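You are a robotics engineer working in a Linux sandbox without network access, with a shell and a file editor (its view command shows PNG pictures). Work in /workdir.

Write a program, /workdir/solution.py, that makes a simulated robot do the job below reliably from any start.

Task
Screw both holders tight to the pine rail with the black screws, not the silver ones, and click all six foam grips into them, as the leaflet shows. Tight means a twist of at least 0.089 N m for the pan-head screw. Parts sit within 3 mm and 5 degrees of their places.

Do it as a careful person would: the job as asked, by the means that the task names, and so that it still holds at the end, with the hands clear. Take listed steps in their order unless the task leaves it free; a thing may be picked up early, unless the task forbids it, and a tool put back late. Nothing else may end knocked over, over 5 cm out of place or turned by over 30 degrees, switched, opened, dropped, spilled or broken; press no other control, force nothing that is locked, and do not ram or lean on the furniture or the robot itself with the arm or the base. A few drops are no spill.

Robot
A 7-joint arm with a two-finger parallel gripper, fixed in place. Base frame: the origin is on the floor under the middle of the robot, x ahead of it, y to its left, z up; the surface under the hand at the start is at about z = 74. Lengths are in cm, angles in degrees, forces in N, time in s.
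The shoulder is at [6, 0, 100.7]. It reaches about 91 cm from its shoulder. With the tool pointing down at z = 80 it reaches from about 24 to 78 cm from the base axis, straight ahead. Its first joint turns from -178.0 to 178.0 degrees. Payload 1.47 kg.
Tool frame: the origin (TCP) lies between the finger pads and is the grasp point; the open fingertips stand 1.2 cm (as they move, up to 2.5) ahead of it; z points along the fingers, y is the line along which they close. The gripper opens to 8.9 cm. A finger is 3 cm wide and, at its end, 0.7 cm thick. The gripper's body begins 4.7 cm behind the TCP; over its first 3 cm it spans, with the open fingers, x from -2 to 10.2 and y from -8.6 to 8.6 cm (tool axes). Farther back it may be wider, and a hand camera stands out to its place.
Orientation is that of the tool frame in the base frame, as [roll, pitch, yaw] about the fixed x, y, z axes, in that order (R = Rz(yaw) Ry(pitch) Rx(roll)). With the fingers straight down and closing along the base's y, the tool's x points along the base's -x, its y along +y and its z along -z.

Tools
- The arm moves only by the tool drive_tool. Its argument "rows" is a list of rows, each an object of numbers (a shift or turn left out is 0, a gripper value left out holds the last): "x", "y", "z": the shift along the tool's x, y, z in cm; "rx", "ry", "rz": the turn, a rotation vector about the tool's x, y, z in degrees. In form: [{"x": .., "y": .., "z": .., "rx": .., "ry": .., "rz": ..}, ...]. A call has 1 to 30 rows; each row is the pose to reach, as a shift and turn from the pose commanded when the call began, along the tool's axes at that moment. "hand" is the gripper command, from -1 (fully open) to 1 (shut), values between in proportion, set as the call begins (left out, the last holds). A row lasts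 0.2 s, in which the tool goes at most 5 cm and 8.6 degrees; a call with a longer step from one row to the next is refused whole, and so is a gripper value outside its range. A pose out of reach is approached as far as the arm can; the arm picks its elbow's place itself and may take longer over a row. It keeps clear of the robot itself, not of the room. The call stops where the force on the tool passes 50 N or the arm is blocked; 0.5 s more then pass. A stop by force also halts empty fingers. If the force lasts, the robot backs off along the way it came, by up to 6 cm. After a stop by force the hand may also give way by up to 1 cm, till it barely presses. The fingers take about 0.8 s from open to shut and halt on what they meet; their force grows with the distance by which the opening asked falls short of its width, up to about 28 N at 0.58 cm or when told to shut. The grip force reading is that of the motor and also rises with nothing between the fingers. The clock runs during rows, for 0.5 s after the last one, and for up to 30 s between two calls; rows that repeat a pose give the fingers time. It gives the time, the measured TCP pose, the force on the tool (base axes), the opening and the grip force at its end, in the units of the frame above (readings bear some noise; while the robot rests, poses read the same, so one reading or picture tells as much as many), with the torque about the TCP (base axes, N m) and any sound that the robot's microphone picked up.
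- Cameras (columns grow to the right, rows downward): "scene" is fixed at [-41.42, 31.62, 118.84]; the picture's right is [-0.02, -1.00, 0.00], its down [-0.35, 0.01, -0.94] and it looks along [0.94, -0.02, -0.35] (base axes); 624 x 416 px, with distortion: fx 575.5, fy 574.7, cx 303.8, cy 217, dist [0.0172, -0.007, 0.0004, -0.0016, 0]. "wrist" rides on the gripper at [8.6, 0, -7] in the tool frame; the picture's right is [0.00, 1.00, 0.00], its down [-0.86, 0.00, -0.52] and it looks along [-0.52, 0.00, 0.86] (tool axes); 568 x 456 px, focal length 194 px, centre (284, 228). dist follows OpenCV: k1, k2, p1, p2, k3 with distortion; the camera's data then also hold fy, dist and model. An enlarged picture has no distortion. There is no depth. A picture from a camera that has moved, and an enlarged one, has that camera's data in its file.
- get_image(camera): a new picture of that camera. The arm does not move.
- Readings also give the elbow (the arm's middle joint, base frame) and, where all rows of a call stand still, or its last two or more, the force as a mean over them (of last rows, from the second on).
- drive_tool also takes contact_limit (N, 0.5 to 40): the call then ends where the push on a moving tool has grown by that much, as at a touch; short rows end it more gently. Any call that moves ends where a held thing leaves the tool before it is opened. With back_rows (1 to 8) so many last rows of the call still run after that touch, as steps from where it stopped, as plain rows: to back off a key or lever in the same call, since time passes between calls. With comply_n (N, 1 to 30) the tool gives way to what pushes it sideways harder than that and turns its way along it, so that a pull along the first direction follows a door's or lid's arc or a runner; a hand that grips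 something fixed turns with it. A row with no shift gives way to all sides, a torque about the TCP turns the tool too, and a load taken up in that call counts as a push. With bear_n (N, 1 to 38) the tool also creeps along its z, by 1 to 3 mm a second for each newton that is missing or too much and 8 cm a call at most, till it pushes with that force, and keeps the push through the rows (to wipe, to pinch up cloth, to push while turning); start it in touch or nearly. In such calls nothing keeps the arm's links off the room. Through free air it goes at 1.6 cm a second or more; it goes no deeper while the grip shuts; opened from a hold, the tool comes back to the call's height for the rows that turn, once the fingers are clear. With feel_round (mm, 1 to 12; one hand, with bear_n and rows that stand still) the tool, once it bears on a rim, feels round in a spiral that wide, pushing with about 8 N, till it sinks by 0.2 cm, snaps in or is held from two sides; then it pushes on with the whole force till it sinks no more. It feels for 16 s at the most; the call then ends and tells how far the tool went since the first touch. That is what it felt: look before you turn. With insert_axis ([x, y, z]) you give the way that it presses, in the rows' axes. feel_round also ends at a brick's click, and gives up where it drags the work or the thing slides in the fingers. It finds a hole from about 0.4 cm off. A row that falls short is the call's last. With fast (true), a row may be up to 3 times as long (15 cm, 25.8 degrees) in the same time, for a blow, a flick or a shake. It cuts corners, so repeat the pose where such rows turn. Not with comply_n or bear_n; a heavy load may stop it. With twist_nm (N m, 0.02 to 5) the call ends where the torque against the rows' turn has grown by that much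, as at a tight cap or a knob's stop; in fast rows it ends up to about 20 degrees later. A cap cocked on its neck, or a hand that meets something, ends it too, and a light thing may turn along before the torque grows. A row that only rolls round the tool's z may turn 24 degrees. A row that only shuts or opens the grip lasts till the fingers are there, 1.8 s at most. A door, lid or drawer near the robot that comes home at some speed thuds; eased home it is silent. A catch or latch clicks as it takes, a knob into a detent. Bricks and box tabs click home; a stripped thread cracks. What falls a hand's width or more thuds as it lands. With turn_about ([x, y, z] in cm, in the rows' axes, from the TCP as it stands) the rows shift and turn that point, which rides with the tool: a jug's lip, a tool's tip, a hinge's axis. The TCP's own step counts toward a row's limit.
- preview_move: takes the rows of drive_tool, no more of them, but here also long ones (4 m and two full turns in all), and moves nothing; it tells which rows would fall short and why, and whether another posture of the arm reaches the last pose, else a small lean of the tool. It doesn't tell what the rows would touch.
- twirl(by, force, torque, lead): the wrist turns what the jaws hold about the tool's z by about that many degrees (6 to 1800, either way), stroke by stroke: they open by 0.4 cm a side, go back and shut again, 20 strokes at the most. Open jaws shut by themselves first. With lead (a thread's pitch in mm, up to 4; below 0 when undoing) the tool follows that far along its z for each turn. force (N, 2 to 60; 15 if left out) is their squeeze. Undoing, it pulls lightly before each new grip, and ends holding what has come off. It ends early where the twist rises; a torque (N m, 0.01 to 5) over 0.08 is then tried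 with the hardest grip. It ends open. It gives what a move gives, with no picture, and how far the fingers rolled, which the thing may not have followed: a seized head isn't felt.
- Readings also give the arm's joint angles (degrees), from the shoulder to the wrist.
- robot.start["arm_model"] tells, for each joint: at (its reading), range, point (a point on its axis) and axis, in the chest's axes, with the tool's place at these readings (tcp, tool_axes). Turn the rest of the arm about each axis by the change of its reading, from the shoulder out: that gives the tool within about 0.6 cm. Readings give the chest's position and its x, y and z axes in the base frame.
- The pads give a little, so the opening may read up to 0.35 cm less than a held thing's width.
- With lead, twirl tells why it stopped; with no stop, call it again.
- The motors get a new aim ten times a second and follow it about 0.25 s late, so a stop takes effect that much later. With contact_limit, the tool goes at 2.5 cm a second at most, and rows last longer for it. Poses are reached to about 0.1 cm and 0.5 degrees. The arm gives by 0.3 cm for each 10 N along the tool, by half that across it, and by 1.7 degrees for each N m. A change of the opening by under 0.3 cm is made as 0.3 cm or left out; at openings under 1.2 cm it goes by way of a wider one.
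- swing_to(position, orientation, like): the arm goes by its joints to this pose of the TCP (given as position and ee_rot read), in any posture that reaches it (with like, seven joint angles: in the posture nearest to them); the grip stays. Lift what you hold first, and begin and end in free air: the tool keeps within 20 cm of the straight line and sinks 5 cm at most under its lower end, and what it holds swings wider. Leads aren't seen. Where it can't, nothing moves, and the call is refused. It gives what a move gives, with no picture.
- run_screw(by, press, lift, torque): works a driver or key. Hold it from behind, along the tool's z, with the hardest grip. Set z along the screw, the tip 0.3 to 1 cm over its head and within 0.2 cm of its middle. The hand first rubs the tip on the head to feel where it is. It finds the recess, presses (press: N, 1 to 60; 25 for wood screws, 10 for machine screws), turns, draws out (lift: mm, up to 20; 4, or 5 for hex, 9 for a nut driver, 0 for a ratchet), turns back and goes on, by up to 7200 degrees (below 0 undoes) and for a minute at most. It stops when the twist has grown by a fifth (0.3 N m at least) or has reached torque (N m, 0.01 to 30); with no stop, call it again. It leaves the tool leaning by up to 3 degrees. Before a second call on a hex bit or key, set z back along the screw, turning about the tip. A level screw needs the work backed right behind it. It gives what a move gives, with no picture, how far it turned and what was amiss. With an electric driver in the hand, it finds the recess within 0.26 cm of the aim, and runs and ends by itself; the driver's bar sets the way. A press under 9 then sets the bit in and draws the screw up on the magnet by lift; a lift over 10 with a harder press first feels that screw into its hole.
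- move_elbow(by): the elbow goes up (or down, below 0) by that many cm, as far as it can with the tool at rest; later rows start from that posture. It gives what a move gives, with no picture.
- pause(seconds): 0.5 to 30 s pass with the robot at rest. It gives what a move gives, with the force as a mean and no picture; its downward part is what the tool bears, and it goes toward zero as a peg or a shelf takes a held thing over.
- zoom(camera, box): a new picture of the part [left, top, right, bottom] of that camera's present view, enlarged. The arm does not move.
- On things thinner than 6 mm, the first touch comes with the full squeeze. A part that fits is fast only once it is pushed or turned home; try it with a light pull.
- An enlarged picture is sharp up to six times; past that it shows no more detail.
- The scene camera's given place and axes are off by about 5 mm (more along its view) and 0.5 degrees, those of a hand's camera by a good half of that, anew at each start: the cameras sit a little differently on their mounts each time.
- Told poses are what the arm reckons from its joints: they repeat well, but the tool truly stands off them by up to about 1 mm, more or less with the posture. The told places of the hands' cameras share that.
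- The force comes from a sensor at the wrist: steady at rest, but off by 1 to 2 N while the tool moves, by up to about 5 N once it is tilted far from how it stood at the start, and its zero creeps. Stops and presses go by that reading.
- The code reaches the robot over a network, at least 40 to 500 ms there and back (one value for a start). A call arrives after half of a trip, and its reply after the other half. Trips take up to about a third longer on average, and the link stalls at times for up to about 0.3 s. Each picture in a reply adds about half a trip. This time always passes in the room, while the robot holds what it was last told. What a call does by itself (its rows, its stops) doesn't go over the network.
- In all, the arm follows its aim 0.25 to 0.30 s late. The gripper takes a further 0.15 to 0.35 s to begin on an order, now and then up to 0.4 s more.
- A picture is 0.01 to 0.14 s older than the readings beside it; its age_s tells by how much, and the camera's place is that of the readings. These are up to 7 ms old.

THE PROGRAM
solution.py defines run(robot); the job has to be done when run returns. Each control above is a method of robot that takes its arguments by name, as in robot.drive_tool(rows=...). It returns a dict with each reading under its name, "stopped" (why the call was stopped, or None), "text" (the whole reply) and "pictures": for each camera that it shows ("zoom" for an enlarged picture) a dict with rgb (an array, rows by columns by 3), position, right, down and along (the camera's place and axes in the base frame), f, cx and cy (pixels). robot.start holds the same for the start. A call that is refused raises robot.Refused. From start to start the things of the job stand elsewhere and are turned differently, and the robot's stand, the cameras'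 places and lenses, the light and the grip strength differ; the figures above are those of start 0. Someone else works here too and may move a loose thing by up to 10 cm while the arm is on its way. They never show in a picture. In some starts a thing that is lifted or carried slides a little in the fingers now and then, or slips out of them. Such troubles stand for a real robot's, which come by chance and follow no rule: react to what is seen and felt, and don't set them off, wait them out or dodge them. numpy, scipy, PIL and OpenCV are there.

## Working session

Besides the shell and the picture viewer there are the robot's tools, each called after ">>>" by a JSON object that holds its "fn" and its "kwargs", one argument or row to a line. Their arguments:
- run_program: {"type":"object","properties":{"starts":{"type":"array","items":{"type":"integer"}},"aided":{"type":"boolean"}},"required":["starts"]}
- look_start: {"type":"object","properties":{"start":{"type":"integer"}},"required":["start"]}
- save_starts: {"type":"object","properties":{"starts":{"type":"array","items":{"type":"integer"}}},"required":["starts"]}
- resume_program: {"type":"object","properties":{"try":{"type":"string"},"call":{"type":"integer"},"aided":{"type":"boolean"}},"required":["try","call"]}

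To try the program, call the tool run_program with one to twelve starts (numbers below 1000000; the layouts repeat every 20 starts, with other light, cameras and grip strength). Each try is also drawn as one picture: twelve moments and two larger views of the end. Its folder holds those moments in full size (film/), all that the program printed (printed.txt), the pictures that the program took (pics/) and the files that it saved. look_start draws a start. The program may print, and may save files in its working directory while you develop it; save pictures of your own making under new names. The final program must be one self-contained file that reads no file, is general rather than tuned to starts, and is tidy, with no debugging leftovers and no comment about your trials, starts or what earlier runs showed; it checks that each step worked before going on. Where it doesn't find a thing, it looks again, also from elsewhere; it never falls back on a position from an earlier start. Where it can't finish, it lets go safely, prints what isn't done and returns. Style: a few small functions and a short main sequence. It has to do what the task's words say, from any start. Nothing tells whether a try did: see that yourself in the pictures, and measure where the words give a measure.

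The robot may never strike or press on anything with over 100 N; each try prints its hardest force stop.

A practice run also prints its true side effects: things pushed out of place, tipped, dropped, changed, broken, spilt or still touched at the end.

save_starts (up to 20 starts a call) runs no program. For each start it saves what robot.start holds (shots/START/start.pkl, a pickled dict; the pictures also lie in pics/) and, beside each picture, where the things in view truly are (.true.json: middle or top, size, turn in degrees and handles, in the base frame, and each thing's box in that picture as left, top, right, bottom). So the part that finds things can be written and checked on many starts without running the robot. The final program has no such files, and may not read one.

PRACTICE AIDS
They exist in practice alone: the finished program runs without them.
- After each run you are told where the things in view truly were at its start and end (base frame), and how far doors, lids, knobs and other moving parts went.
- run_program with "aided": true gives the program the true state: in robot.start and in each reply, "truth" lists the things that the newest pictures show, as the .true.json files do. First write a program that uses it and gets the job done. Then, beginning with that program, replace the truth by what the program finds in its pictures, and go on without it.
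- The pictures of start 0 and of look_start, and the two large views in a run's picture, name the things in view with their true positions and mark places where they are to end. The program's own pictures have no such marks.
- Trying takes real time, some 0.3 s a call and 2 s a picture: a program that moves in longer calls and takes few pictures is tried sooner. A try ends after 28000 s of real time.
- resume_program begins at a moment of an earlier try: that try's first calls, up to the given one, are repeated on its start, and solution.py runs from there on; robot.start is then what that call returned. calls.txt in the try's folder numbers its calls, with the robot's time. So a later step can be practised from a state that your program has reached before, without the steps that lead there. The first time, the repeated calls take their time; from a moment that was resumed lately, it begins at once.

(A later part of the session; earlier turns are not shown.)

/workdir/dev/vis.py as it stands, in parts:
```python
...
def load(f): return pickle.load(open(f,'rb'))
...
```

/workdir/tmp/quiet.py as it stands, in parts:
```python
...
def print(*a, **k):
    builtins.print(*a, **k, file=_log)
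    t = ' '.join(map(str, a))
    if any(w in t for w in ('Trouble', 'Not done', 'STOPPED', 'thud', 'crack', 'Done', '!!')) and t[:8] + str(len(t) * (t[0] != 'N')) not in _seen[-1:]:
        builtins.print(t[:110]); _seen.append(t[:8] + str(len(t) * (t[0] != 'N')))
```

```bash
cd /workdir && cat src/d_vision.py src/f_kinds.py; cat dev/dbg.py dev/mk.sh dev/final.sh dev/mo.py
```

```text
# ---------------------------------------------------------------- pictures


class View:
    """A picture and its camera. `mount` corrects the told camera: shifts and turns in its own axes."""

    def __init__(self, picture, mount, tool, width):
        self.picture, self.tool, self.width = picture, tool, width
        told = np.array([picture['right'], picture['down'], picture['along']])
        self.eye = picture['position'] + mount[:3] @ told
        self.axes = turn(mount[3:])[:3, :3].T @ told
        self.f, self.middle = picture['f'], np.array([picture['cx'], picture['cy']]) - 0.5
        self.rgb = picture['rgb']

    def pixels(self, points):
        seen = (points - self.eye) @ self.axes.T
        return seen[..., :2] / np.maximum(seen[..., 2:], 0.5) * self.f + self.middle

    def before_lens(self, points):
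        """The part of a convex piece that lies in front of the camera."""
        depths = (points - self.eye) @ self.axes[2:].T - 0.5
        front, back = np.flatnonzero(depths > 0), np.flatnonzero(depths <= 0)[:, None]
        cuts = (points[back] * depths[front] - points[front] * depths[back]) / (depths[front] - depths[back])
        return np.vstack([points[front], *cuts])

    def mask(self, shape, pose, grow=0):
        mask = np.zeros(self.rgb.shape[:2], np.uint8)
        for piece in shape:
            points = self.before_lens(apply(pose, piece))
            if len(points):
                cv2.fillConvexPoly(mask, cv2.convexHull(np.int32(self.pixels(points) * 8)), 1, shift=3)
        return cv2.dilate(mask, np.ones((2 * grow + 1,) * 2, np.uint8))

    def clear(self, things=()):
        """1 where neither the hand nor one of the things is seen."""
        masks = [self.mask(shape, pose, round(1 + self.f / 200)) for shape, pose in [(hand_shape(self.width), self.tool), *things]]
        return np.pad(1 - np.max(masks, 0)[2:-2, 2:-2], 2)

    def grey(self):
        return cv2.GaussianBlur(self.rgb.mean(2, dtype=np.float32), (0, 0), 0.8)

    def logs(self):
        return np.log(cv2.GaussianBlur(np.float32(self.rgb), (0, 0), 1.0) + 8).transpose(2, 0, 1)

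    def woodiness(self):
        """High on wood, lit or shaded; low on black and grey things."""
        red, _, blue = self.logs()
        return red - 0.65 * blue

    def dullness(self):
        """Low on orange things only."""
        red, green, _ = self.logs()
        return np.minimum(green - red, -0.3)

    def specks(self):
        """Low on small dark things."""
        size = round(0.04 * self.f) | 1
        return -cv2.morphologyEx(self.woodiness(), cv2.MORPH_BLACKHAT, np.ones((size, size)))

    def paper_edges(self):
        """Low where paper begins beyond wood."""
        red, _, blue = self.logs()
        return cv2.filter2D(red - blue, -1, np.float32([[0.25]] * 4 + [[0]] * 7 + [[-0.25]] * 4))


def sample(image, pixels):
    return cv2.remap(image, np.float32(pixels), None, cv2.INTER_LINEAR)


def grid(pose, half_x, half_y, step):
    """Points on the xy plane of a pose; rows run along y, columns along x."""
    xs, ys = (np.arange(-round(half / step), round(half / step) + 1) * step for half in (half_x, half_y))
    return apply(pose, xs[None, :, None] * X + ys[:, None, None] * Y)


def stencil(yaw, step, frames):
    """A filter of nested rectangles, each given as half its length, half its width and the weight of its mean."""
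    x, y, _ = grid(turn(-yaw * Z), *[norm(frames[-1][:2])] * 2, step).transpose(2, 0, 1)
    insides = [np.clip(np.minimum(a - abs(x), b - abs(y)) / step + 0.5, 0, 1) for a, b, _ in frames]
    rings = np.diff([0 * x] + insides, axis=0)
    return np.float32(sum(ring / ring.sum() * weight for ring, (_, _, weight) in zip(rings, frames)))


def find_jig(view):
    """The rail's frame, from the dark jig round the light rail, and how well that matches."""
    points = grid(shift([*view.eye[:2], BENCH_HEIGHT + 2]), 70, 70, 0.5)
    pixels = view.pixels(points)
    seen = sample(view.clear(), pixels)
    dark = cv2.morphologyEx(np.log(sample(view.grey(), pixels) + 8) * seen, cv2.MORPH_BLACKHAT, np.ones((11, 11)))
    dark = np.where(seen, np.minimum(dark / 0.6, 1), 0.5)
    frames = (22.5, 3.5, -1), (24.2, 4.7, 0), (26.2, 6.3, 1), (27.2, 7.5, 0), (29, 9, -0.5)
    scores = np.array([cv2.filter2D(dark, -1, stencil(yaw, 0.5, frames)) for yaw in range(180)])
    yaw, row, column = np.unravel_index(scores.argmax(), scores.shape)
    middle = points[row, column] - 2 * Z
    return level(middle, yaw if heading(yaw + 90) @ middle > 0 else yaw + 180), scores.max()


def outline(view, shape, pose, clear):
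    """Visible points on a shape's outline: in the shape's frame, in pixels, and their outward normals."""
    found = []
    for piece in shape:
        corners = view.pixels(apply(pose, piece))
        ring = cv2.convexHull(np.float32(corners), returnPoints=False)[:, 0]
        ring = np.r_[ring, ring[0]]
        sides = np.diff(corners[ring], axis=0)
        lengths = norm(sides, axis=1) + 1e-9
        places = np.interp(np.arange(1, lengths.sum() - .1, 3), np.r_[0, lengths.cumsum()], np.arange(len(ring)))
        side, part = places.astype(int), places[:, None] % 1
        normals = sides[side, ::-1] * (1, -1) / lengths[side, None]
        found.append(np.c_[piece[ring[side]] * (1 - part) + piece[ring[side + 1]] * part, normals])
    points, normals = np.hsplit(np.vstack(found + [np.zeros((1, 5))]), [3])
    pixels = view.pixels(apply(pose, points))
    keep = sample(clear & ~view.mask(shape, pose), [pixels + 2.5 * normals])[0] & sample(clear, [pixels])[0] > 0
    return points[keep], pixels[keep], normals[keep]


def slide_outline(view, pieces, pose, reach, sign):
    """The level shift, within `reach`, that lays the pieces' outlines on edges, and how well it does (up to 1).

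    `sign` is 1 for pieces darker than their background, -1 for lighter ones, and 0 for either.
    """
    shifts = np.float32(grid(np.eye(4), reach, reach, 0.02))
    slopes = np.dstack(np.gradient(np.log(view.grey() + 15))[::-1]) / 0.05
    score = np.zeros(shifts.shape[:2])
    for piece in pieces:
        points, _, normals = outline(view, [piece], pose, view.clear())
        for point, (x, y) in zip(apply(pose, points), normals):
            out, along = np.tanh(sample(slopes, view.pixels(point + shifts)) @ [[x, y], [y, -x]]).transpose(2, 0, 1)
            score += (sign * out if sign else abs(out) - abs(along)) / max(len(points), 12) / len(pieces)
    return shifts[np.unravel_index(score.argmax(), score.shape)], score.max()


def find_steps(image, pixels, normals, reach):
    """Along each normal, where the image rises most steeply, and how steeply."""
    along = np.arange(-np.ceil(reach) - 1, np.ceil(reach) + 1.1, 0.5)
    lines = pixels[:, None] + along[None, :, None] * normals[:, None]
    profile = sum(sample(image, lines + k * normals[:, None, ::-1] * (1, -1)) for k in (-1.2, 0, 1.2)) / 3
    slope, along = (profile[:, 2:] - profile[:, :-2]), along[1:-1]
    best = (slope * np.exp(-0.5 * (along / reach) ** 2))[:, 1:-1].argmax(1) + 1
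    before, peak, after = (slope[np.arange(len(best)), best + k] for k in (-1, 0, 1))
    return along[best] + np.clip(0.25 * (after - before) / np.maximum(2 * peak - before - after, 1e-6), -.5, .5), peak


def fit_outline(views, shape, guess, slack, reach, tone=View.woodiness, others=()):
    """Fit a shape, lower in `tone` than its background, to its outline in the views.

    `slack` tells how far the guess may be off (shifts and turns; z is up, y the way the fingers close), `reach`
    how far to look for the outline. Returns the pose and the share of the outline that was found there.
    """
    frame = level(origin(guess), facing(views[0].tool))

    def posed(change):
        return frame @ shift(change[:3] * slack[:3]) @ turn(change[3:] * slack[3:]) @ inverse(frame) @ guess

    def misses(change):
        pose = posed(change)
        return np.concatenate([((view.pixels(apply(pose, points)) - marks) * normals).sum(1)
                               for view, points, marks, normals in edges])

    layers = [(view, view.clear(others), tone(view), view.grey()) for view in views]
    change, share = np.zeros(6), 0.0
    for part in (1, 1, 0.5, 0.25, 0.1, 0):
        edges, spreads, count = [], [], 0
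        for view, clear, toned, grey in layers:
            points, pixels, normals = outline(view, shape, posed(change), clear)
            if len(points):
                span = max(2.5, part * reach * view.f / norm(origin(guess) - view.eye))
                by_grey = part == 0 and tone is View.woodiness
                offsets, slopes = find_steps(grey if by_grey else toned, pixels, normals, span)
                sharp = slopes > (1.2 if by_grey else 0.025)
                edges.append((view, points[sharp], (pixels + offsets[:, None] * normals)[sharp], normals[sharp]))
                spreads += [span / 3] * sharp.sum()
                count += len(points)
        if len(spreads) < 8:
            return guess, 0.0
        for _ in range(3):
            miss = misses(change)
            slopes = np.array([(misses(change + 1e-3 * step) - miss) * 1e3 for step in np.eye(6)])
            weighted = slopes / (np.square(spreads) + miss ** 2) / 8
            change = change - np.linalg.solve(weighted @ slopes.T + np.eye(6), weighted @ miss + change)
        share = (np.abs(misses(change)) < 1.5).sum() / count
    return posed(change), share


def notch_match(views, pose):
    """How well the sides of a foam grip at this pose show its notch, slit and eye (up to 1)."""
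    x, z = np.meshgrid(np.arange(-1, 1.01, 0.05), np.arange(-1.85, 1.86, 0.05))
    cut = (np.hypot(x, z + 0.73) < 0.53) | ((abs(x) < np.maximum(0.6 * (z - 0.85), 0.1)) & (z > -0.73))
    matches = [0]
    for view in views:
        eye = apply(inverse(pose), view.eye)
        if abs(eye[1]) > 0.25 * norm(eye):
            face = np.dstack([x, np.full_like(x, 1.4 * np.sign(eye[1])), z])
            tone = np.log(sample(view.grey(), view.pixels(apply(pose, face))) + 8)
            marks = np.minimum(abs(tone - np.median(tone)), 0.25)
            matches.append(np.cov(marks.ravel(), cut.ravel())[0, 1] / (marks.std() * cut.std() + 1e-3))
    return sum(matches) / len(views)


# ---------------------------------------------------------------- the things of the job

# How a thing shows from above: low in `tone` by `contrast` at all `heights`, within a stencil of `frames` at one of the `yaws`.
Looks = namedtuple('Looks', 'tone contrast heights step frames yaws match')
# Where the fingers may close on a thing, along which axis, how wide it is there, and how awkward that is.
Hold = namedtuple('Hold', 'point across width cost')
SQUARE = [turn(angle * Z) for angle in (0, 180, 90, 270)]


class Thing:
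    """A thing, where it was last seen.

    `rests` are its poses on a level surface, in a frame under its middle, the usual one first. `loose`, `lying` and
    `gripped` tell how far its pose may be off (see fit_outline) when seen from afar, from close by and in the fingers.
    """
    rests, middle, tone = [np.eye(4)], np.zeros(3), staticmethod(View.woodiness)
    depth, hover, squash = 1.5, 3.5, 0.0
    leans, twists, slides = (0, 15, -15, 30, -30, 42, -38, 52, 60), (0, -15, 15, -30, 30, -42, 42), (0, -1.1, 1.1)
    yaws, tilts = (0, 180), (25 * X, -25 * X, 25 * Y, -25 * Y)

    def __init__(self, pose):
        self.pose = pose

    def yaw(self):
        return yaw_of(axis(self.pose @ inverse(self.rests[0]), X))

    def guesses(self, floor, tilts=(0 * X,)):
        """How it may lie on a surface at this height; with `tilts`, propped up on an edge."""
        point = [*apply(self.pose, self.middle)[:2], floor]
        return [raised(level(point, self.yaw() + yaw), norm(tilt) / 60) @ turn(tilt) @ rest
                for yaw, tilt, rest in itertools.product(self.yaws, tilts, self.rests)]

    def has_its_colour(self, views):
        return True

    def orient(self, views):
        """Settle what the outline leaves open; False if the views do not tell."""
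        return True

    def fit(self, views, guess, slack, reach, others):
        return fit_outline(views, self.shape, guess, np.array(slack), reach, self.tone, others)

    def grasps(self, floor):
        """Ways to take it where it lies and lay it down as usual: their cost, the tool's pose, the width and the opening."""
        for hold, side in itertools.product(self.holds, (-90, 90)):
            point, across = apply(self.pose, hold.point), axis(self.pose, hold.across)
            for lean, twist, slide in itertools.product(self.leans, self.twists, self.slides):
                pose = hand_at(point, yaw_of(across) + side + twist, lean, (slide, 0, self.depth))
                lift = max(floor + 0.4 - apply(pose, [(-1.2, 0, 2.2), (1.2, 0, 2.2)])[:, 2].min(), 0)
                slant = 1 + min((self.rests[0] @ quarter @ inverse(self.pose) @ pose)[2, 2] for quarter in SQUARE)
                cost = hold.cost + abs(lean) / 20 + abs(twist) / 8 + abs(slide) / 2 + lift
                if abs(across[2]) < 0.7 and lift < 2.3 - self.depth and slant < 0.55:
                    for play in (1.6, 0.7):
                        yield cost - play, raised(pose, lift), hold.width, hold.width + play + abs(twist) / 20


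class Leaflet(Thing):
    name, count, shape, rests = 'leaflet', 1, SHEET, [SHEET_LEAN]
    looks = Looks(View.paper_edges, 0.25, (0,), 0.4, ((21, 0.5, 1), (22, 0.6, 0)), range(-90, 90), 0.5)


class Driver(Thing):
    name, count, shape, rests = 'screwdriver', 1, DRIVER, [shift(DRIVER_REST * Z)]
    looks = Looks(View.dullness, 0.4, (12.6, 22.4), 0.25, ((2.2, 2.2, 1), (3, 3, -0.5)), range(-42, 43, 6), 0.25)
    middle, radius, hover, tone = 16 * Z, 9, 7, staticmethod(View.dullness)
    loose, lying, gripped = (1, 1, .01, .3, .3, 8), (.01, .01, 0, 0, 0, 0), (.5, .02, .5, .3, 3, 0)
    on_its_side = shift((-13, 0, 2.6)) @ turn(90 * Y)

    def guesses(self, floor, tilts=()):
        return [self.pose]

    def fit(self, views, guess, slack, reach, others):
        about = shift(self.middle)
        pose, share = fit_outline(views, [HANDLE[0] - self.middle], guess @ about, np.array(slack), reach, self.tone)
        return pose @ inverse(about), share

    def grasps(self, floor):
        for quarter, lean in itertools.product(SQUARE, (-46, -52)):
            pose = self.pose @ quarter @ hand_at(17.5 * Z, 0, lean, (0, 0, 0.7))
            yield abs(wrap(yaw_of(axis(pose, Z)) - yaw_of(origin(pose)))) / 10 - lean / 10, pose, 4.1, 6.2


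class Socket(Thing):
    looks = Looks(View.specks, 0.35, (0,), 0.1, ((0.4, 0.4, 1), (0.7, 0.7, 0), (2, 2, -1)), (0,), 0.1)


class Holder(Thing):
    name, count, shape, radius = 'holder', 2, HOLDER, 12
    rests, tilts = [np.eye(4), shift((0, 1.5, 1.7)) @ turn(90 * X)], (20 * X, -20 * X, 12 * Y, -12 * Y)
    looks = Looks(View.woodiness, 0.6, (0.2,), 0.3, ((10.3, 1.6, 1), (10.6, 1.9, 0), (11.6, 2.9, -0.6)), range(0, 180, 2), 0.4)
    loose, lying, gripped = (1, 1, .01, .1, .1, 4), (.5, .5, 0, 0, 0, 2), (.5, .01, .02, .1, .3, .3)
    set_down, seated = (.3, .3, .3, 2, 2, 1), (.15, .15, 0, 0, 0, .1)
    holds = [Hold((x, 0, 4.6), *way) for way in ((Y, 3.4, 0), (X, 2.9, 5)) for x in (-2.6, 2.6)]
    twists, slides = (0,), (0,)


class Foam(Thing):
    name, count, shape, radius = 'foam grip', 6, FOAM, 3.6
    rests = [shift(1.3 * Z) @ turn(90 * Y), shift(1.4 * Z) @ turn(90 * Y) @ turn(90 * Z), shift(2.1 * Z)]
    yaws = (0, 45, 90, 135, 180)
    looks = Looks(View.woodiness, 0.45, (0.3, 2.4), 0.2, ((2, 1.3, 1), (2.3, 1.6, 0), (3, 2.3, -0.7)), range(0, 180, 6), 0.35)
    loose, lying, gripped = (1, 1, .05, .5, .5, 15), (.5, .5, .02, 0, 0, 8), (.15, .05, .3, .5, 3, .5)
    holds, squash = [Hold((0, 0, 0), *way) for way in ((Y, 2.8, 0), (X, 2.6, 0), (Z, 4.2, 1.5))], 0.8
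    # The grasp from behind that leaves its foot free, with the width held and the opening.
    fitting = inverse(rests[0]) @ hand_at((0.9, 0, 0.1), 180, 62, (-1.5, 0, 2.5)), 2.8, 4.2

    def orient(self, views):
        poses = [self.pose @ quarter @ turn(half * X) for quarter in SQUARE[::2] for half in (0, 180)]
        DEBUG('notch', np.array([notch_match(views, pose) for pose in poses]))
        best = max(poses, key=lambda pose: notch_match(views, pose))
        if notch_match(views, best) > 0.25:
            self.pose = best
        return self.pose is best


class Screw(Thing):
    name, count, shape, radius = 'screw', 4, SCREW, 2.2
    rests, tilts = [shift((0.6, 0, 0.47)) @ turn(81 * Y), shift(0.2 * Z) @ turn(180 * Y)], (-21 * Y, 31 * Y)
    looks = Looks(View.specks, 0.35, (0.35,), 0.125, ((0.9, 0.25, 1), (1.3, 0.6, 0), (1.8, 0.9, -1)), range(0, 180, 15), 0.25)
    middle, depth, hover = -0.6 * Z, 2.13, 1.6
    loose, lying, gripped = (.5, .5, .05, .5, .5, 20), (.5, .5, .01, 0, 0, 15), (.02, .03, .25, 3, 1.5, 0)
    holds = [Hold((0, 0, 0), Y, 0.9, 0), Hold((0, 0, -1.1), Y, 0.6, 4), Hold((0, 0, -0.8), Z, 2, 3)]
    fitting = inverse(rests[0]) @ hand_at(origin(rests[0]), 180, 62, (-1.13, 0, 2.13)), 0.9, 2.4

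    def has_its_colour(self, views):
        """Whether its shank is black, and not silver."""
        shank = apply(self.pose, [np.linspace(0 * Z, -1.5 * Z)])
        return any(np.median(sample(view.grey(), view.pixels(shank))) < 0.4 * np.percentile(view.grey(), 90) for view in views)

    def orient(self, views):
        shank = axis(self.pose, Z)
        self.pose = level(origin(self.pose), yaw_of(shank)) @ turn(np.degrees(np.arccos(np.clip(shank[2], -1, 1))) * Y)
        return True


def search(views, area, kind, known):
    """What the views seem to show of this kind on an area (its pose and half sizes), with how well it matches."""
    looks = kind.looks
    points = np.float32(grid(*area, looks.step))
    total = count = np.zeros(points.shape[:2])
    for view in views:
        shown, tone = view.clear(known), looks.tone(view)
        layers = [view.pixels(points + height * Z) for height in looks.heights]
        seen = np.min([sample(shown, pixels) for pixels in layers], 0)
        tones = np.max([sample(tone, pixels) for pixels in layers], 0)
        if seen.any():
            total = total + seen * np.clip((np.percentile(tones[seen > 0], 65) - tones) / looks.contrast, 0, 1)
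            count = count + seen
    plan = np.float32(total / np.maximum(count, 1))
    scores = np.array([cv2.filter2D(plan, -1, stencil(yaw, looks.step, looks.frames), borderType=cv2.BORDER_CONSTANT)
                       for yaw in looks.yaws])
    best, found = scores.max(0), []
    while best.max() > looks.match:
        row, column = np.unravel_index(best.argmax(), best.shape)
        spot = level(points[row, column], yaw_of(axis(area[0], X)) + looks.yaws[scores[:, row, column].argmax()])
        found.append((kind(spot @ kind.rests[0]), best.max()))
        length, width, _ = looks.frames[0]
        best[(abs(apply(inverse(spot), points)[..., :2]) < (length + width + .6, 1.5 * width + .6)).all(2)] = 0
    return found




import pickle, time, os
np.set_printoptions(precision=2, suppress=True, linewidth=170)
TRACE = open('trace.txt', 'w', buffering=1)
class Spy:
    seen = {}
    def __init__(s, robot): s.r, s.start, s.Refused, s.calls, s.truth, s.t = robot, robot.start, robot.Refused, 0, robot.start.get('truth', []), 0
    def __getattr__(s, name):
        def call(**k):
            s.calls += 1
            rep = getattr(s.r, name)(**k)
            if rep.get('pictures'): s.truth = rep.get('truth', []); s.seen = dict(s.seen); s.seen[s.calls] = s.truth; s.seen = {k: v for k, v in s.seen.items() if k > s.calls - 45}
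            s.t = rep.get('time_s', s.t)
            if 'position' in rep: TRACE.write(f"{s.calls} {name[:5]} {s.t} n{len(k.get('rows', []))} h{k.get('hand', '')!s:.5} c{k.get('contact_limit', '')} p{rep['position']} F{rep['force']} w{rep['gripper_width']} f{rep['finger_force']} {(rep.get('stopped') or '')[:50]}\n")
            for l in rep.get('text', '').split('\n'):
                if l.startswith('heard') and 'heard' not in QUIET: print('   ', s.calls, l)
            if rep.get('stopped') and not (k.get('contact_limit') and 'push' in rep['stopped'] + 'push' and 'left' not in rep['stopped']): print('   ', s.calls, 'STOPPED', rep['stopped'][:150])
            return rep
        return call
_init, _note = Arm.__init__, Arm.note
def _i(s, robot): _init(s, robot if isinstance(robot, Spy) else Spy(robot))
def _n(s, reply):
    s.rep = reply
    return _note(s, reply)
Arm.__init__, Arm.note = _i, _n
_look = Arm.look
def _l(s, *a):
    s.last = _look(s, *a)
    return s.last
Arm.look = _l
def brief(s, tag=''):
    r = s.rep
    print(tag, r['time_s'], origin(s.pose), 'F', s.force, 'T', r['wrist_torque'], 'w', r['gripper_width'], r['finger_force'], 'q', np.round(r['joint angles']).astype(int))
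Arm.brief = brief
def keep(name, view):
    pickle.dump(dict(picture=view.picture, tool=view.tool, width=view.width, eye=view.eye, axes=view.axes), open(name + '.pkl', 'wb'))
    return view
def truth(a, name=None):
    t = a.robot.get_image(camera='wrist').get('truth', [])
    return [x for x in t if name is None or name in x['name']]
def scene_zoom(a, point, k=6):
    v = View(a.robot.get_image(camera='scene')['pictures']['scene'], np.zeros(6), a.pose, a.width)
    size = np.array([624, 416]); h = size / k / 2
    m = np.clip(v.pixels(np.array(point)), h, size - h)
    a.robot.zoom(camera='scene', box=np.r_[m - h, m + h].round().astype(int).tolist())
def overlay(name, view, *items):
    im = np.ascontiguousarray((255 * (view.rgb / 255.) ** .6).astype(np.uint8))
    for k, (shape, pose) in enumerate(items):
        for p in np.round(outline(view, shape, pose, np.ones(im.shape[:2], np.uint8))[1]).astype(int):
            cv2.circle(im, tuple(p.tolist()), 1, [(255, 0, 0), (0, 255, 0), (0, 128, 255)][k % 3], -1)
    cv2.imwrite(name + '.jpg', im[..., ::-1])
TRUE = dict(Holder=('three-s', 3), Foam=('foam', 0), Screw=('pan-head', -.79), Driver=('electric cross screwdriver', 15.3), Leaflet=('leaflet', 0))
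def true_error(bench, part, pose):
    name, z = TRUE[type(part).__name__]
    c = apply(pose, z * Z)
    ts = [t for t in bench.arm.robot.truth if t['name'].startswith(name) and 'yaw' in t]
    if not ts: return ''
    t = min(ts, key=lambda t: norm(t['centre'] - c))
    return f"err {axis(inverse(bench.rail), c - t['centre'])} tilt {t['tilt']}"
def state(bench):
    d = {k: v for k, v in vars(bench).items() if k not in ('arm', 'loose', 'fitted', 'held')}
    st = {k: bench.arm.robot.start[k] for k in ('arm_model', 'chest position')}
    return dict(d=d, st=st, mount=bench.arm.mount, held=bench.loose.index(bench.held) if bench.held in bench.loose else None,
                **{k: [(type(p).__name__, vars(p)) for p in getattr(bench, k)] for k in ('loose', 'fitted')})
def restore(robot, file):
    s = pickle.load(open(file, 'rb')); s = s[3 if len(s) > 3 else 1] if isinstance(s, tuple) else s
    st = dict(robot.drive_tool(rows=[{}])); st.update(s['st']); st['pictures'] = robot.get_image(camera='wrist')['pictures']
    robot.start = st
    b = Bench(Arm(robot)); b.arm.mount = s['mount']; vars(b).update(s['d'])
    for k in ('loose', 'fitted'):
        for n, v in s[k]:
            p = globals()[n](v['pose']); vars(p).update(v); getattr(b, k).append(p)
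    b.held = None if s['held'] is None else b.loose[s['held']]
    return b
def DEBUG(tag, *a):
    if tag == 'travel':
        arm, goal, q = a
        if abs(arm.joints - q).max() > 50 or gap(arm.pose, goal) > .4: print('  travel off', arm.robot.calls, round(gap(arm.pose, goal), 2), arm.joints.round(), q.round())
    elif tag == 'survey':
        b, found, views = a
        if b.stand is not None or 1: pickle.dump(([(v.picture, v.tool, v.width) for v in views], state(b), b.arm.robot.seen), open(f'survey{b.arm.robot.calls:04d}.pkl', 'wb')); b.arm.robot.seen = {}
        print('survey', b.arm.robot.calls, *[k.name[:6] + ' ' + ' '.join('%d,%d' % tuple(origin(inverse(b.rail) @ p.pose)[:2].round()) for p in v) + ';' for k, v in found.items()])
    elif tag == 'fit':
        b, part, pose, share, views = a
        n = b.arm.robot.calls
        for k, v in enumerate(views):
            overlay(f'fit{n:04d}_{k}', v, (part.shape, part.pose), (part.shape, pose))
            if KEEP: keep(f'fit{n:04d}_{k}', v)
        if KEEP: pickle.dump((type(part).__name__, part.pose, pose, state(b)), open(f'pose{n:04d}.pkl', 'wb'))
        d = inverse(part.pose) @ pose
        if 'fit' not in QUIET or share < .5: print('  fit', n, part.name[:6], len(views) if b.held is not part else 'H', round(share, 2), origin(d), turn_of(d).round(), true_error(b, part, pose))
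    elif tag == 'stage':
        b = a[0]
        print('STAGE', *a[1:], 'call', b.arm.robot.calls, 'time', b.arm.robot.t, 'cpu', round(time.process_time()))
        pickle.dump(state(b), open(f'stage{b.arm.robot.calls}.pkl', 'wb'))
    elif tag == 'tip':
        b, place = a
        p = b.arm.pose @ inverse(b.grasp)
        overlay(f'tip{b.arm.robot.calls:04d}', keep(f'tip{b.arm.robot.calls:04d}', b.arm.look(origin(p) + Z, 3)), (BIT, p), (SCREW, place))
    elif tag == 'slide':
        b, shape, pose, off, match = a
        n = b.arm.robot.calls; name = ('tip' if shape is BIT else 'head' if shape is SCREW_HEAD else 'hole') + f'{n:04d}'
        overlay(name, b.arm.last, (shape, pose), (shape, shift(off) @ pose))
        if KEEP: keep(name, b.arm.last); pickle.dump(pose, open('p' + name + '.pkl', 'wb'))
        if 'slide' not in QUIET or match < .33 or norm(off) > .25: print(' ', name, off[:2], round(match, 2))
    elif tag == 'foam':
        b, place = a
        overlay(f'foam{b.arm.robot.calls:04d}', b.arm.look(origin(place) + 2 * Z, 4), (FOAM, place))
        print('  foam', true_error(b, Foam(place), place))
    elif tag not in QUIET: print(' ', tag, *[np.round(x, 2) if isinstance(x, (float, np.floating)) else x for x in a])
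QUIET = ['hole']
KEEP = True
SCORES = []
def tr(b, *names):
    T = truth(b.arm)
    for t in T:
        if any(t['name'].startswith(n) for n in names) and 'centre' in t: print('   T', t['name'][:8], apply(inverse(b.rail), t['centre']), t.get('yaw'), t.get('tilt'))
#!/bin/bash
cd /workdir && cat src/*.py dev/dbg.py tmp/quiet.py $1 > solution.py && cd tmp && python -c "
import sys; sys.path.insert(0,'/workdir'); import solution"
#!/bin/bash
cd /workdir && cat src/*.py | grep -v "^ *DEBUG(" > solution.py && cd tmp && python -c "
import sys; sys.path.insert(0,'/workdir'); import solution" && cd .. && wc solution.py && awk 'length>125' solution.py | wc -l; python -m pyflakes solution.py 2>&1 | head
import sys,cv2,glob,numpy as np,os
# mo.py cols scale glob...
if os.path.exists('/workdir/tmp/a.png'): os.remove('/workdir/tmp/a.png')
c,s=int(sys.argv[1]),float(sys.argv[2]); fs=[f for g in sys.argv[3:] for f in sorted(glob.glob('/workdir/runs/'+g+'*')) if f[-3:] in ('jpg','png')]
ims=[cv2.putText(cv2.resize(cv2.imread(f),(568,456)),f.split('start')[-1][:-4],(3,28),0,1,(255,255,0),2) for f in fs]
ims+=[0*ims[0]]*(-len(ims)%c)
cv2.imwrite('/workdir/tmp/a.png',cv2.resize(np.vstack([np.hstack(ims[k:k+c]) for k in range(0,len(ims),c)]),None,fx=s,fy=s,interpolation=cv2.INTER_AREA)); print(len(fs))
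```

```bash
cd /workdir && ls runs | tail -12; ls runs/075_start102 | head; cat runs/075_start102/printed.txt | head -30; wc -l runs/075_start102/calls.txt; ls runs/075_start102/pics | wc -l; head -5 runs/075_start102/calls.txt | cut -c1-250
```

```text
073_start25
074_start25
075_start100
075_start101
075_start102
075_start103
075_start104
075_start105
075_start106
075_start108
075_start112
075_start115
calls.txt
film
film.png
pics
printed.txt
solution.py
Trouble: a screw is not tight.
Trouble: a screw is not tight.
Trouble: a screw is not tight.
Trouble: a screw is not tight.
Trouble: a screw is not tight.
Trouble: a screw is not tight.
Trouble: a screw is not tight.
Trouble: a screw is not tight.
Trouble: a screw is not tight.
Trouble: a screw is not tight.
Trouble: a screw is not tight.
Trouble: a screw is not tight.
Not done: drive screw 1 9.3
Not done: put driver back
Not done: drop foam 0 -5.2
Not done: click foam 0 -5.2
Not done: drop foam 0 0.0
Not done: click foam 0 0.0
Not done: drop foam 0 5.2
Not done: click foam 0 5.2
Not done: drop foam 1 -5.2
Not done: click foam 1 -5.2
Not done: drop foam 1 0.0
Not done: click foam 1 0.0
Not done: drop foam 1 5.2
Not done: click foam 1 5.2
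2206 runs/075_start102/calls.txt
928
1 1.1 s drive_tool
2 4.7 s swing_to
3 6.1 s pause
4 6.4 s get_image
5 8.9 s drive_tool
```

```bash
cd /workdir && ls runs/075_start102/pics | grep png | head -130 | tr '\n' ' ' | cut -c1-1500; echo; grep -n "zoom" runs/075_start102/calls.txt | awk '{printf "%s ", $1}' | sed 's/[0-9]*://g' | cut -c1-600
```

```text
000_scene.png 000_wrist.png 005_wrist.png 007_wrist.png 010_zoom.png 011_zoom.png 012_zoom.png 013_zoom.png 016_zoom.png 019_zoom.png 020_zoom.png 023_zoom.png 024_zoom.png 027_zoom.png 028_zoom.png 032_zoom.png 033_zoom.png 037_zoom.png 038_zoom.png 040_zoom.png 041_zoom.png 045_zoom.png 051_zoom.png 052_zoom.png 056_zoom.png 057_zoom.png 061_zoom.png 067_zoom.png 072_zoom.png 076_zoom.png 078_zoom.png 083_zoom.png 086_zoom.png 087_zoom.png 090_zoom.png 091_zoom.png 094_zoom.png 1000_zoom.png 1002_zoom.png 1003_zoom.png 100_zoom.png 1022_zoom.png 1024_zoom.png 1026_zoom.png 1027_zoom.png 1047_zoom.png 1049_zoom.png 1051_zoom.png 1052_zoom.png 105_zoom.png 1073_zoom.png 1075_zoom.png 1079_zoom.png 1099_zoom.png 1100_zoom.png 1102_zoom.png 1103_zoom.png 1105_zoom.png 1109_zoom.png 1114_zoom.png 1116_zoom.png 1118_zoom.png 1122_zoom.png 1124_zoom.png 1125_zoom.png 1127_zoom.png 1128_zoom.png 1130_zoom.png 1133_zoom.png 1136_zoom.png 1145_zoom.png 1147_zoom.png 1149_zoom.png 1150_zoom.png 1169_zoom.png 1171_zoom.png 1173_zoom.png 1174_zoom.png 1194_zoom.png 1196_zoom.png 1198_zoom.png 1199_zoom.png 1220_zoom.png 1222_zoom.png 1225_zoom.png 1245_zoom.png 1246_zoom.png 1249_zoom.png 1250_zoom.png 1253_zoom.png 1257_zoom.png 1262_zoom.png 1264_zoom.png 1267_zoom.png 126_zoom.png 1271_zoom.png 1273_zoom.png 1274_zoom.png 1276_zoom.png 1277_zoom.png 1279_zoom.png 1281_zoom.png 1284_zoom.png 1292_zoom.png 1294_zoom.png 1296_zoom.png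 1297_zoom.png 1317_zoom.png 1319_zoom.png 1321_zoom.

8 9 10 11 13 16 17 19 20 22 23 26 27 30 31 33 34 37 42 43 46 47 50 55 59 62 64 68 70 71 74 75 77 82 86 102 107 110 119 120 135 137 142 147 151 160 161 169 171 173 175 179 196 199 204 213 214 238 241 246 253 254 264 268 271 288 293 297 307 308 318 320 325 340 342 347 356 357 366 368 371 379 381 383 384 404 406 408 409 429 431 433 434 455 457 459 460 486 488 490 491 514 516 518 519 540 542 545 563 564 566 567 569 573 578 580 582 586 588 589 591 592 595 599 602 610 612 614 615 645 647 649 650 669 671 673 674 701 703 706 725 726 729 730 735 739 743 745 747 751 753 754 757 758 760 765 768 776 778 7
```

```bash
cd /workdir && ls runs/075_start102/pics | grep png | sort -n | sed 's/_zoom.png//' | head -135 | tr '\n' ' '; sed -n 345,385p runs/075_start102/calls.txt | tr '\n' ';'
```

```text
000_scene.png 000_wrist.png 005_wrist.png 007_wrist.png 010 011 012 013 016 019 020 023 024 027 028 032 033 037 038 040 041 045 051 052 056 057 061 067 072 076 078 083 086 087 090 091 094 100 105 126 132 136 146 147 164 167 172 178 182 192 193 202 205 207 209 214 233 236 242 252 253 278 282 287 295 296 307 311 314 332 338 342 353 354 364 366 372 388 390 396 405 406 416 418 421 429 431 434 435 456 458 460 461 482 484 486 487 509 511 513 514 542 544 546 547 571 573 575 576 598 600 603 622 623 625 626 628 632 637 639 641 645 647 648 650 651 654 658 662 670 672 674 675 706 708 345 656.5 s drive_tool;346 658.0 s drive_tool;347 658.3 s zoom;348 659.6 s drive_tool;349 661.1 s drive_tool;350 663.9 s drive_tool;351 666.4 s drive_tool;352 667.9 s drive_tool;353 669.5 s drive_tool;354 674.0 s drive_tool;355 676.2 s drive_tool;356 676.6 s zoom;357 677.1 s zoom;358 679.9 s drive_tool;359 681.2 s drive_tool;360 682.3 s drive_tool;361 685.0 s drive_tool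;362 687.3 s drive_tool;363 688.8 s drive_tool;364 690.5 s drive_tool;365 694.8 s drive_tool;366 695.2 s zoom;367 697.9 s drive_tool;368 698.3 s zoom;369 701.0 s drive_tool;370 707.3 s drive_tool;371 707.7 s zoom;372 709.0 s drive_tool;373 713.1 s drive_tool;374 715.4 s drive_tool;375 717.9 s drive_tool;376 721.2 s drive_tool;377 726.8 s drive_tool;378 728.1 s drive_tool;379 728.4 s zoom;380 730.0 s drive_tool;381 730.4 s zoom;382 733.2 s drive_tool;383 733.5 s zoom;384 734.1 s zoom;385 736.0 s drive_tool;
```

```bash
cd /workdir && python dev/mo.py 4 0.55 $(for n in 388 390 396 405 406 416 418 421 509 511 513 514 542 544 546 547; do echo 075_start102/pics/${n}_; done)
```

```text
16
```

View /workdir/tmp/a.png

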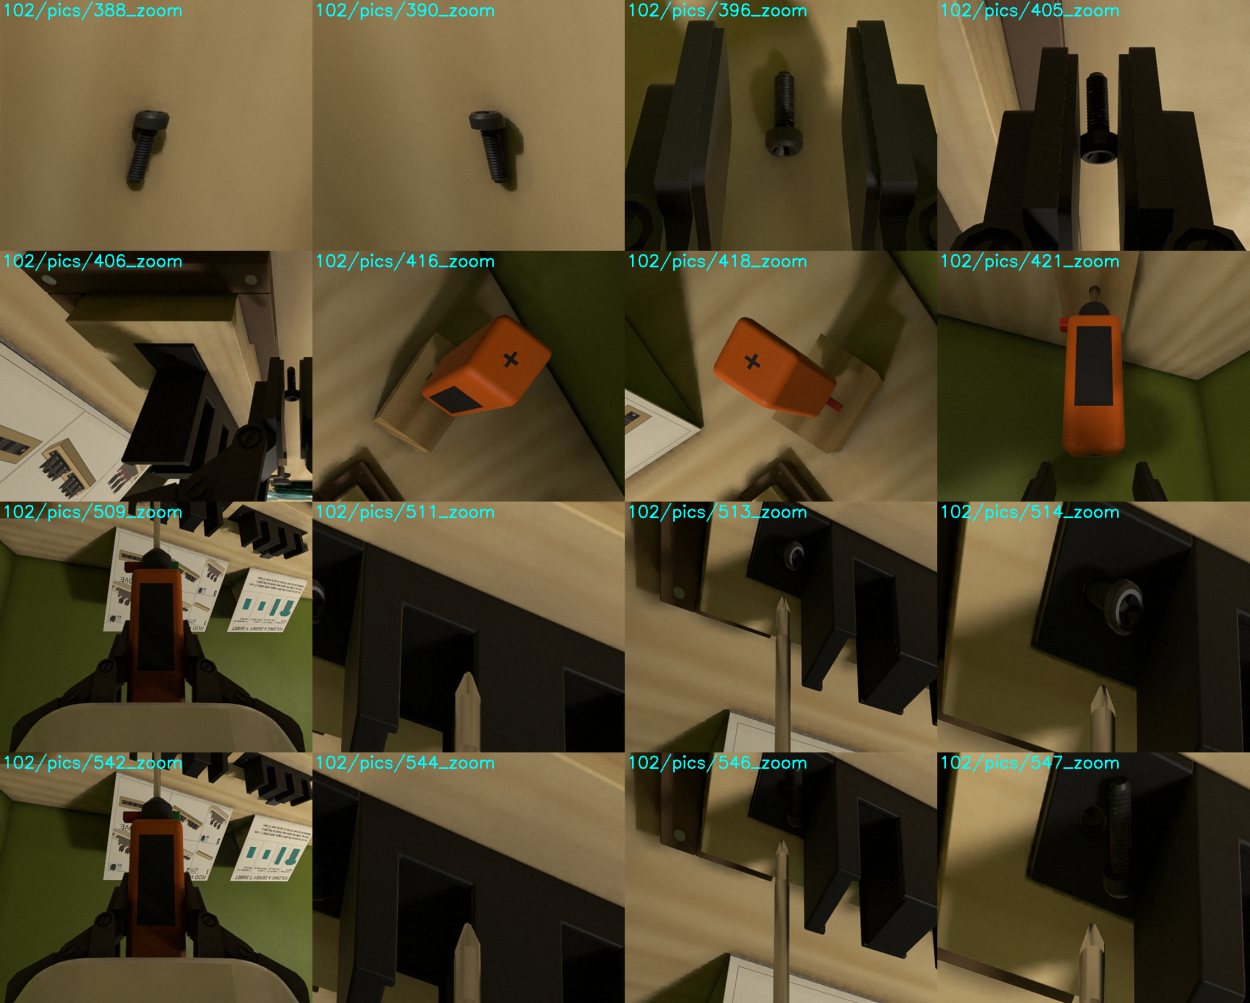

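```bash
cd /workdir && cat tmp/quiet.py; sed -n 455,492p runs/075_start102/calls.txt | tr '\n' ';'; cat dev/tr.sh; cat dev/ed.py
```

```text
import builtins, io
_log = open('log.txt', 'w', buffering=1); _seen = []
def print(*a, **k):
    builtins.print(*a, **k, file=_log)
    t = ' '.join(map(str, a))
    if any(w in t for w in ('Trouble', 'Not done', 'STOPPED', 'thud', 'crack', 'Done', '!!')) and t[:8] + str(len(t) * (t[0] != 'N')) not in _seen[-1:]:
        builtins.print(t[:110]); _seen.append(t[:8] + str(len(t) * (t[0] != 'N')))
455 899.3 s zoom;456 900.8 s drive_tool;457 901.1 s zoom;458 904.0 s drive_tool;459 904.3 s zoom;460 904.9 s zoom;461 906.7 s drive_tool;462 908.0 s drive_tool;463 911.4 s drive_tool;464 913.0 s drive_tool;465 914.3 s drive_tool;466 917.6 s drive_tool;467 920.7 s drive_tool;468 923.8 s drive_tool;469 926.9 s drive_tool;470 930.0 s drive_tool;471 933.1 s drive_tool;472 936.2 s drive_tool;473 939.3 s drive_tool;474 941.0 s drive_tool;475 942.8 s drive_tool;476 944.5 s drive_tool;477 946.1 s drive_tool;478 947.9 s drive_tool;479 949.6 s drive_tool;480 951.3 s drive_tool;481 953.0 s drive_tool;482 954.8 s drive_tool;483 956.2 s drive_tool;484 958.6 s drive_tool;485 959.9 s drive_tool;486 960.3 s zoom;487 961.8 s drive_tool;488 962.2 s zoom;489 965.2 s drive_tool;490 965.5 s zoom;491 966.1 s zoom;492 968.0 s drive_tool;#!/bin/bash
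# tr.sh RUN [before]
grep -v "^  ease\|^  scores\|travel off" /workdir/runs/$1/log.txt | cut -c1-150 | grep -B${2:-3} -A1 "Trouble"
def sub(f, *pairs):
    f = '/workdir/' + f; s = open(f).read()
    for a, b in zip(pairs[::2], pairs[1::2]):
        assert a in s, (f, a)
        s = s.replace(a, b)
    open(f, 'w').write(s)
def cut(f, start, end, new):
    f = '/workdir/' + f; s = open(f).read(); a = s.index(start); b = s.index(end, a + 1) if end else len(s)
    open(f, 'w').write(s[:a] + new + s[b:])
```

```bash
cd /workdir && cat > solution.py <<'E'
def run(robot):
    s = robot.start
    print(s['position'], s['ee_rot'], s['force'], s['wrist_torque'], s['gripper_width'], [l for l in s['text'].splitlines() if 'heard' in l])
    r = robot.zoom(camera='wrist', box=[237, 75, 331, 151])
    for t in r.get('truth', []):
        if 'screw' in t['name'][:30]: print(t['name'], t.get('centre'), t.get('tilt'))
    robot.zoom(camera='wrist', box=[184, 60, 384, 220])
E
python - <<'E'
import json
for n in (514,547):
    print(json.load(open(f'/workdir/runs/075_start102/pics/{n}_zoom.json')))
E
```

```text
{'position': [58.55, 6.33, 97.03], 'right': [-0.9112, 0.4122, -0.0022], 'down': [0.075, 0.1713, 0.9823], 'along': [0.4053, 0.8949, -0.187], 'f': 1161.8, 'cx': 296.0, 'cy': 1368.0, 'age_s': 0.031}
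{'position': [58.64, 6.35, 96.76], 'right': [-0.91, 0.4146, -0.0038], 'down': [0.0674, 0.157, 0.9853], 'along': [0.4091, 0.8964, -0.1707], 'f': 1157.7, 'cx': 275.0, 'cy': 1363.2, 'age_s': 0.019}
```

```bash
cd /workdir && cat > solution.py <<'E'
def run(robot):
    s = robot.start
    print(s['position'], s['ee_rot'], s['force'], s['wrist_torque'], s['gripper_width'], [l for l in s['text'].splitlines() if 'heard' in l])
    r = robot.zoom(camera='wrist', box=[237, 15, 331, 91])
    for t in r.get('truth', []):
        if 'screw' in t['name'][:30]: print(t['name'], t.get('centre'), t.get('tilt'))
E
```

```text
(no output)
```

>>> {"fn": "resume_program", "kwargs": {
  "try": "075_start102",
  "call": 465,
  "aided": true
}}

```text
start 102: the program ran to its end; ended at 915 s after 1 calls; force stops 0; side effects: hr tools power is still touched; picture: runs/076_start102/film.png
truly, at the start (base frame, cm): three-slot holder middle [19.1, 37.3, 77.0], turned -141.0 degrees; three-slot holder middle [54.2, -6.0, 77.0], turned 148.0 degrees; foam grip middle [36.4, 57.6, 75.3], turned 141.0 degrees; foam grip middle [14.8, 73.1, 75.3], turned -152.0 degrees; foam grip middle [21.0, 55.1, 75.3], turned -117.0 degrees; foam grip middle [28.9, 58.7, 75.3], turned 142.0 degrees; foam grip middle [5.3, 52.5, 75.3], turned 41.0 degrees; foam grip middle [12.4, 61.5, 75.3], turned 0.0 degrees; pan-head screw middle [78.2, -5.1, 74.3], turned -161.0 degrees; pan-head screw middle [52.8, 10.9, 74.3], turned -112.0 degrees; pan-head screw middle [69.8, 9.5, 74.3], turned -173.0 degrees; pan-head screw middle [72.0, 5.4, 74.4], turned 115.0 degrees; rack top rail middle [49.0, 31.6, 75.9], turned -45.0 degrees; boxed screw middle [12.7, 44.9, 74.7], turned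 -147.0 degrees; boxed screw middle [10.8, 43.0, 74.7], turned 85.0 degrees; screw carton middle [10.1, 45.0, 74.8], turned -41.0 degrees
truly, at the end (base frame, cm): three-slot holder middle [40.7, 39.8, 80.5], turned 135.0 degrees; three-slot holder middle [57.0, 23.6, 80.5], turned 135.0 degrees; foam grip middle [36.4, 57.6, 75.3], turned 141.0 degrees; foam grip middle [14.8, 73.1, 75.3], turned -152.0 degrees; pan-head screw middle [63.2, 17.0, 78.4], turned -37.0 degrees; pan-head screw middle [47.4, 33.2, 77.4], turned -89.0 degrees; electric cross screwdriver middle [63.5, 16.7, 95.3], turned 66.0 degrees; way bar (green end pushed in: it drives in; red: o middle [64.0, 16.6, 90.2], slid to 0.5 (shut -0.5, open 0.5); electric cross screwdriver shaft middle [63.6, 16.9, 84.9], turned to -6765.7 degrees (shut 0.0, open 360.0); tool block middle [80.6, 11.6, 77.5], turned -25.0 degrees; screw block middle [62.1, -2.7, 75.1], turned -45.0 degrees; rack top rail middle [48.9, 31.6, 75.9], turned -45.0 degrees; leaflet middle [68.4, 51.2, 87.3], turned -50.0 degrees
truly, parts that move: way bar (green end pushed in: it drives in; red: o slides from -5 (shut) to 5 (open) mm: 5 at the start, 5 to 5 on the way, 5 at the end; electric cross screwdriver shaft turns from 0 (shut) to 360 (open) degrees: 0 at the start, -6765.7 to 0 on the way, -6765.7 at the end
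[63.17, 16.1, 97.93] [-179.2, 48.4, -114.2] [0.4, -0.3, -2.7] [-0.04, 0.08, 0.06] 4.22 []
pan-head screw [63.2, 17.0, 78.4] 34
pan-head screw [34.2, 46.3, 77.4] 0
pan-head screw [47.4, 33.2, 77.4] 0
pan-head screw [50.5, 30.1, 77.4] 0
electric cross screwdriver [63.5, 16.7, 95.3] 1
electric cross screwdriver shaft [63.6, 16.9, 84.9] None
```

>>> {"fn": "resume_program", "kwargs": {
  "try": "075_start102",
  "call": 473,
  "aided": true
}}

```text
start 102: the program ran to its end; ended at 940 s after 1 calls; force stops 0; side effects: hr tools power is still touched; picture: runs/077_start102/film.png
truly, at the start (base frame, cm): three-slot holder middle [19.1, 37.3, 77.0], turned -141.0 degrees; three-slot holder middle [54.2, -6.0, 77.0], turned 148.0 degrees; foam grip middle [36.4, 57.6, 75.3], turned 141.0 degrees; foam grip middle [14.8, 73.1, 75.3], turned -152.0 degrees; foam grip middle [21.0, 55.1, 75.3], turned -117.0 degrees; foam grip middle [28.9, 58.7, 75.3], turned 142.0 degrees; foam grip middle [5.3, 52.5, 75.3], turned 41.0 degrees; foam grip middle [12.4, 61.5, 75.3], turned 0.0 degrees; pan-head screw middle [78.2, -5.1, 74.3], turned -161.0 degrees; pan-head screw middle [52.8, 10.9, 74.3], turned -112.0 degrees; pan-head screw middle [69.8, 9.5, 74.3], turned -173.0 degrees; pan-head screw middle [72.0, 5.4, 74.4], turned 115.0 degrees; rack top rail middle [49.0, 31.6, 75.9], turned -45.0 degrees; boxed screw middle [12.7, 44.9, 74.7], turned -147.0 degrees; boxed screw middle [10.8, 43.0, 74.7], turned 85.0 degrees; screw carton middle [10.1, 45.0, 74.8], turned -41.0 degrees
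truly, at the end (base frame, cm): three-slot holder middle [40.7, 39.8, 80.5], turned 135.0 degrees; three-slot holder middle [57.0, 23.5, 80.5], turned 135.0 degrees; foam grip middle [14.8, 73.1, 75.3], turned -152.0 degrees; foam grip middle [12.4, 61.5, 75.3], turned 0.0 degrees; pan-head screw middle [62.9, 17.2, 78.3], turned 129.0 degrees; pan-head screw middle [47.3, 33.2, 77.4], turned -88.0 degrees; electric cross screwdriver middle [63.5, 16.7, 92.5], turned 66.0 degrees; way bar (green end pushed in: it drives in; red: o middle [64.0, 16.6, 87.4], slid to 0.5 (shut -0.5, open 0.5); electric cross screwdriver shaft middle [63.6, 16.9, 82.1], turned to -8262.1 degrees (shut 0.0, open 360.0); tool block middle [80.6, 11.6, 77.5], turned -25.0 degrees; screw block middle [62.1, -2.7, 75.1], turned -45.0 degrees; rack top rail middle [48.9, 31.6, 75.9], turned -45.0 degrees; leaflet middle [68.4, 51.2, 87.3], turned -50.0 degrees
truly, parts that move: way bar (green end pushed in: it drives in; red: o slides from -5 (shut) to 5 (open) mm: 5 at the start, 5 to 5 on the way, 5 at the end; electric cross screwdriver shaft turns from 0 (shut) to 360 (open) degrees: -6765.7 at the start, -8262.1 to -6765.7 on the way, -8262.1 at the end
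[63.25, 16.17, 95.11] [-179.6, 48.9, -114.2] [1.4, 0.6, 3.4] [0.17, -0.19, 0.05] 4.22 []
pan-head screw [62.9, 17.2, 78.3] 81
pan-head screw [47.3, 33.2, 77.4] 0
electric cross screwdriver [63.5, 16.7, 92.5] 1
electric cross screwdriver shaft [63.6, 16.9, 82.1] None
screw block [62.1, -2.7, 75.1] 0
```

>>> {"fn": "resume_program", "kwargs": {
  "try": "075_start102",
  "call": 463,
  "aided": true
}}

```text
start 102: the program ran to its end; ended at 912 s after 1 calls; force stops 0; side effects: hr tools power is still touched; picture: runs/078_start102/film.png
truly, at the start (base frame, cm): three-slot holder middle [19.1, 37.3, 77.0], turned -141.0 degrees; three-slot holder middle [54.2, -6.0, 77.0], turned 148.0 degrees; foam grip middle [36.4, 57.6, 75.3], turned 141.0 degrees; foam grip middle [14.8, 73.1, 75.3], turned -152.0 degrees; foam grip middle [21.0, 55.1, 75.3], turned -117.0 degrees; foam grip middle [28.9, 58.7, 75.3], turned 142.0 degrees; foam grip middle [5.3, 52.5, 75.3], turned 41.0 degrees; foam grip middle [12.4, 61.5, 75.3], turned 0.0 degrees; pan-head screw middle [78.2, -5.1, 74.3], turned -161.0 degrees; pan-head screw middle [52.8, 10.9, 74.3], turned -112.0 degrees; pan-head screw middle [69.8, 9.5, 74.3], turned -173.0 degrees; pan-head screw middle [72.0, 5.4, 74.4], turned 115.0 degrees; rack top rail middle [49.0, 31.6, 75.9], turned -45.0 degrees; boxed screw middle [12.7, 44.9, 74.7], turned -147.0 degrees; boxed screw middle [10.8, 43.0, 74.7], turned 85.0 degrees; screw carton middle [10.1, 45.0, 74.8], turned -41.0 degrees
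truly, at the end (base frame, cm): three-slot holder middle [40.7, 39.8, 80.5], turned 135.0 degrees; three-slot holder middle [57.0, 23.6, 80.5], turned 135.0 degrees; foam grip middle [36.4, 57.6, 75.3], turned 141.0 degrees; foam grip middle [14.8, 73.1, 75.3], turned -152.0 degrees; pan-head screw middle [63.2, 17.0, 78.4], turned -37.0 degrees; pan-head screw middle [47.4, 33.2, 77.4], turned -89.0 degrees; electric cross screwdriver middle [63.5, 16.8, 94.4], turned 66.0 degrees; way bar (green end pushed in: it drives in; red: o middle [64.0, 16.7, 89.3], slid to 0.5 (shut -0.5, open 0.5); electric cross screwdriver shaft middle [63.6, 17.0, 84.0], turned to -6765.7 degrees (shut 0.0, open 360.0); tool block middle [80.6, 11.6, 77.5], turned -25.0 degrees; screw block middle [62.1, -2.7, 75.1], turned -45.0 degrees; rack top rail middle [48.9, 31.6, 75.9], turned -45.0 degrees; leaflet middle [68.4, 51.2, 87.3], turned -50.0 degrees
truly, parts that move: way bar (green end pushed in: it drives in; red: o slides from -5 (shut) to 5 (open) mm: 5 at the start, 5 to 5 on the way, 5 at the end; electric cross screwdriver shaft turns from 0 (shut) to 360 (open) degrees: 0 at the start, -6765.7 to 0 on the way, -6765.7 at the end
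[63.22, 16.18, 97.04] [-179.9, 48.4, -114.3] [0.6, -0.5, -2.6] [-0.03, 0.09, 0.09] 4.22 []
pan-head screw [63.2, 17.0, 78.4] 34
pan-head screw [34.2, 46.3, 77.4] 0
pan-head screw [47.4, 33.2, 77.4] 0
pan-head screw [50.5, 30.1, 77.4] 0
electric cross screwdriver [63.5, 16.8, 94.4] 1
electric cross screwdriver shaft [63.6, 17.0, 84.0] None
```

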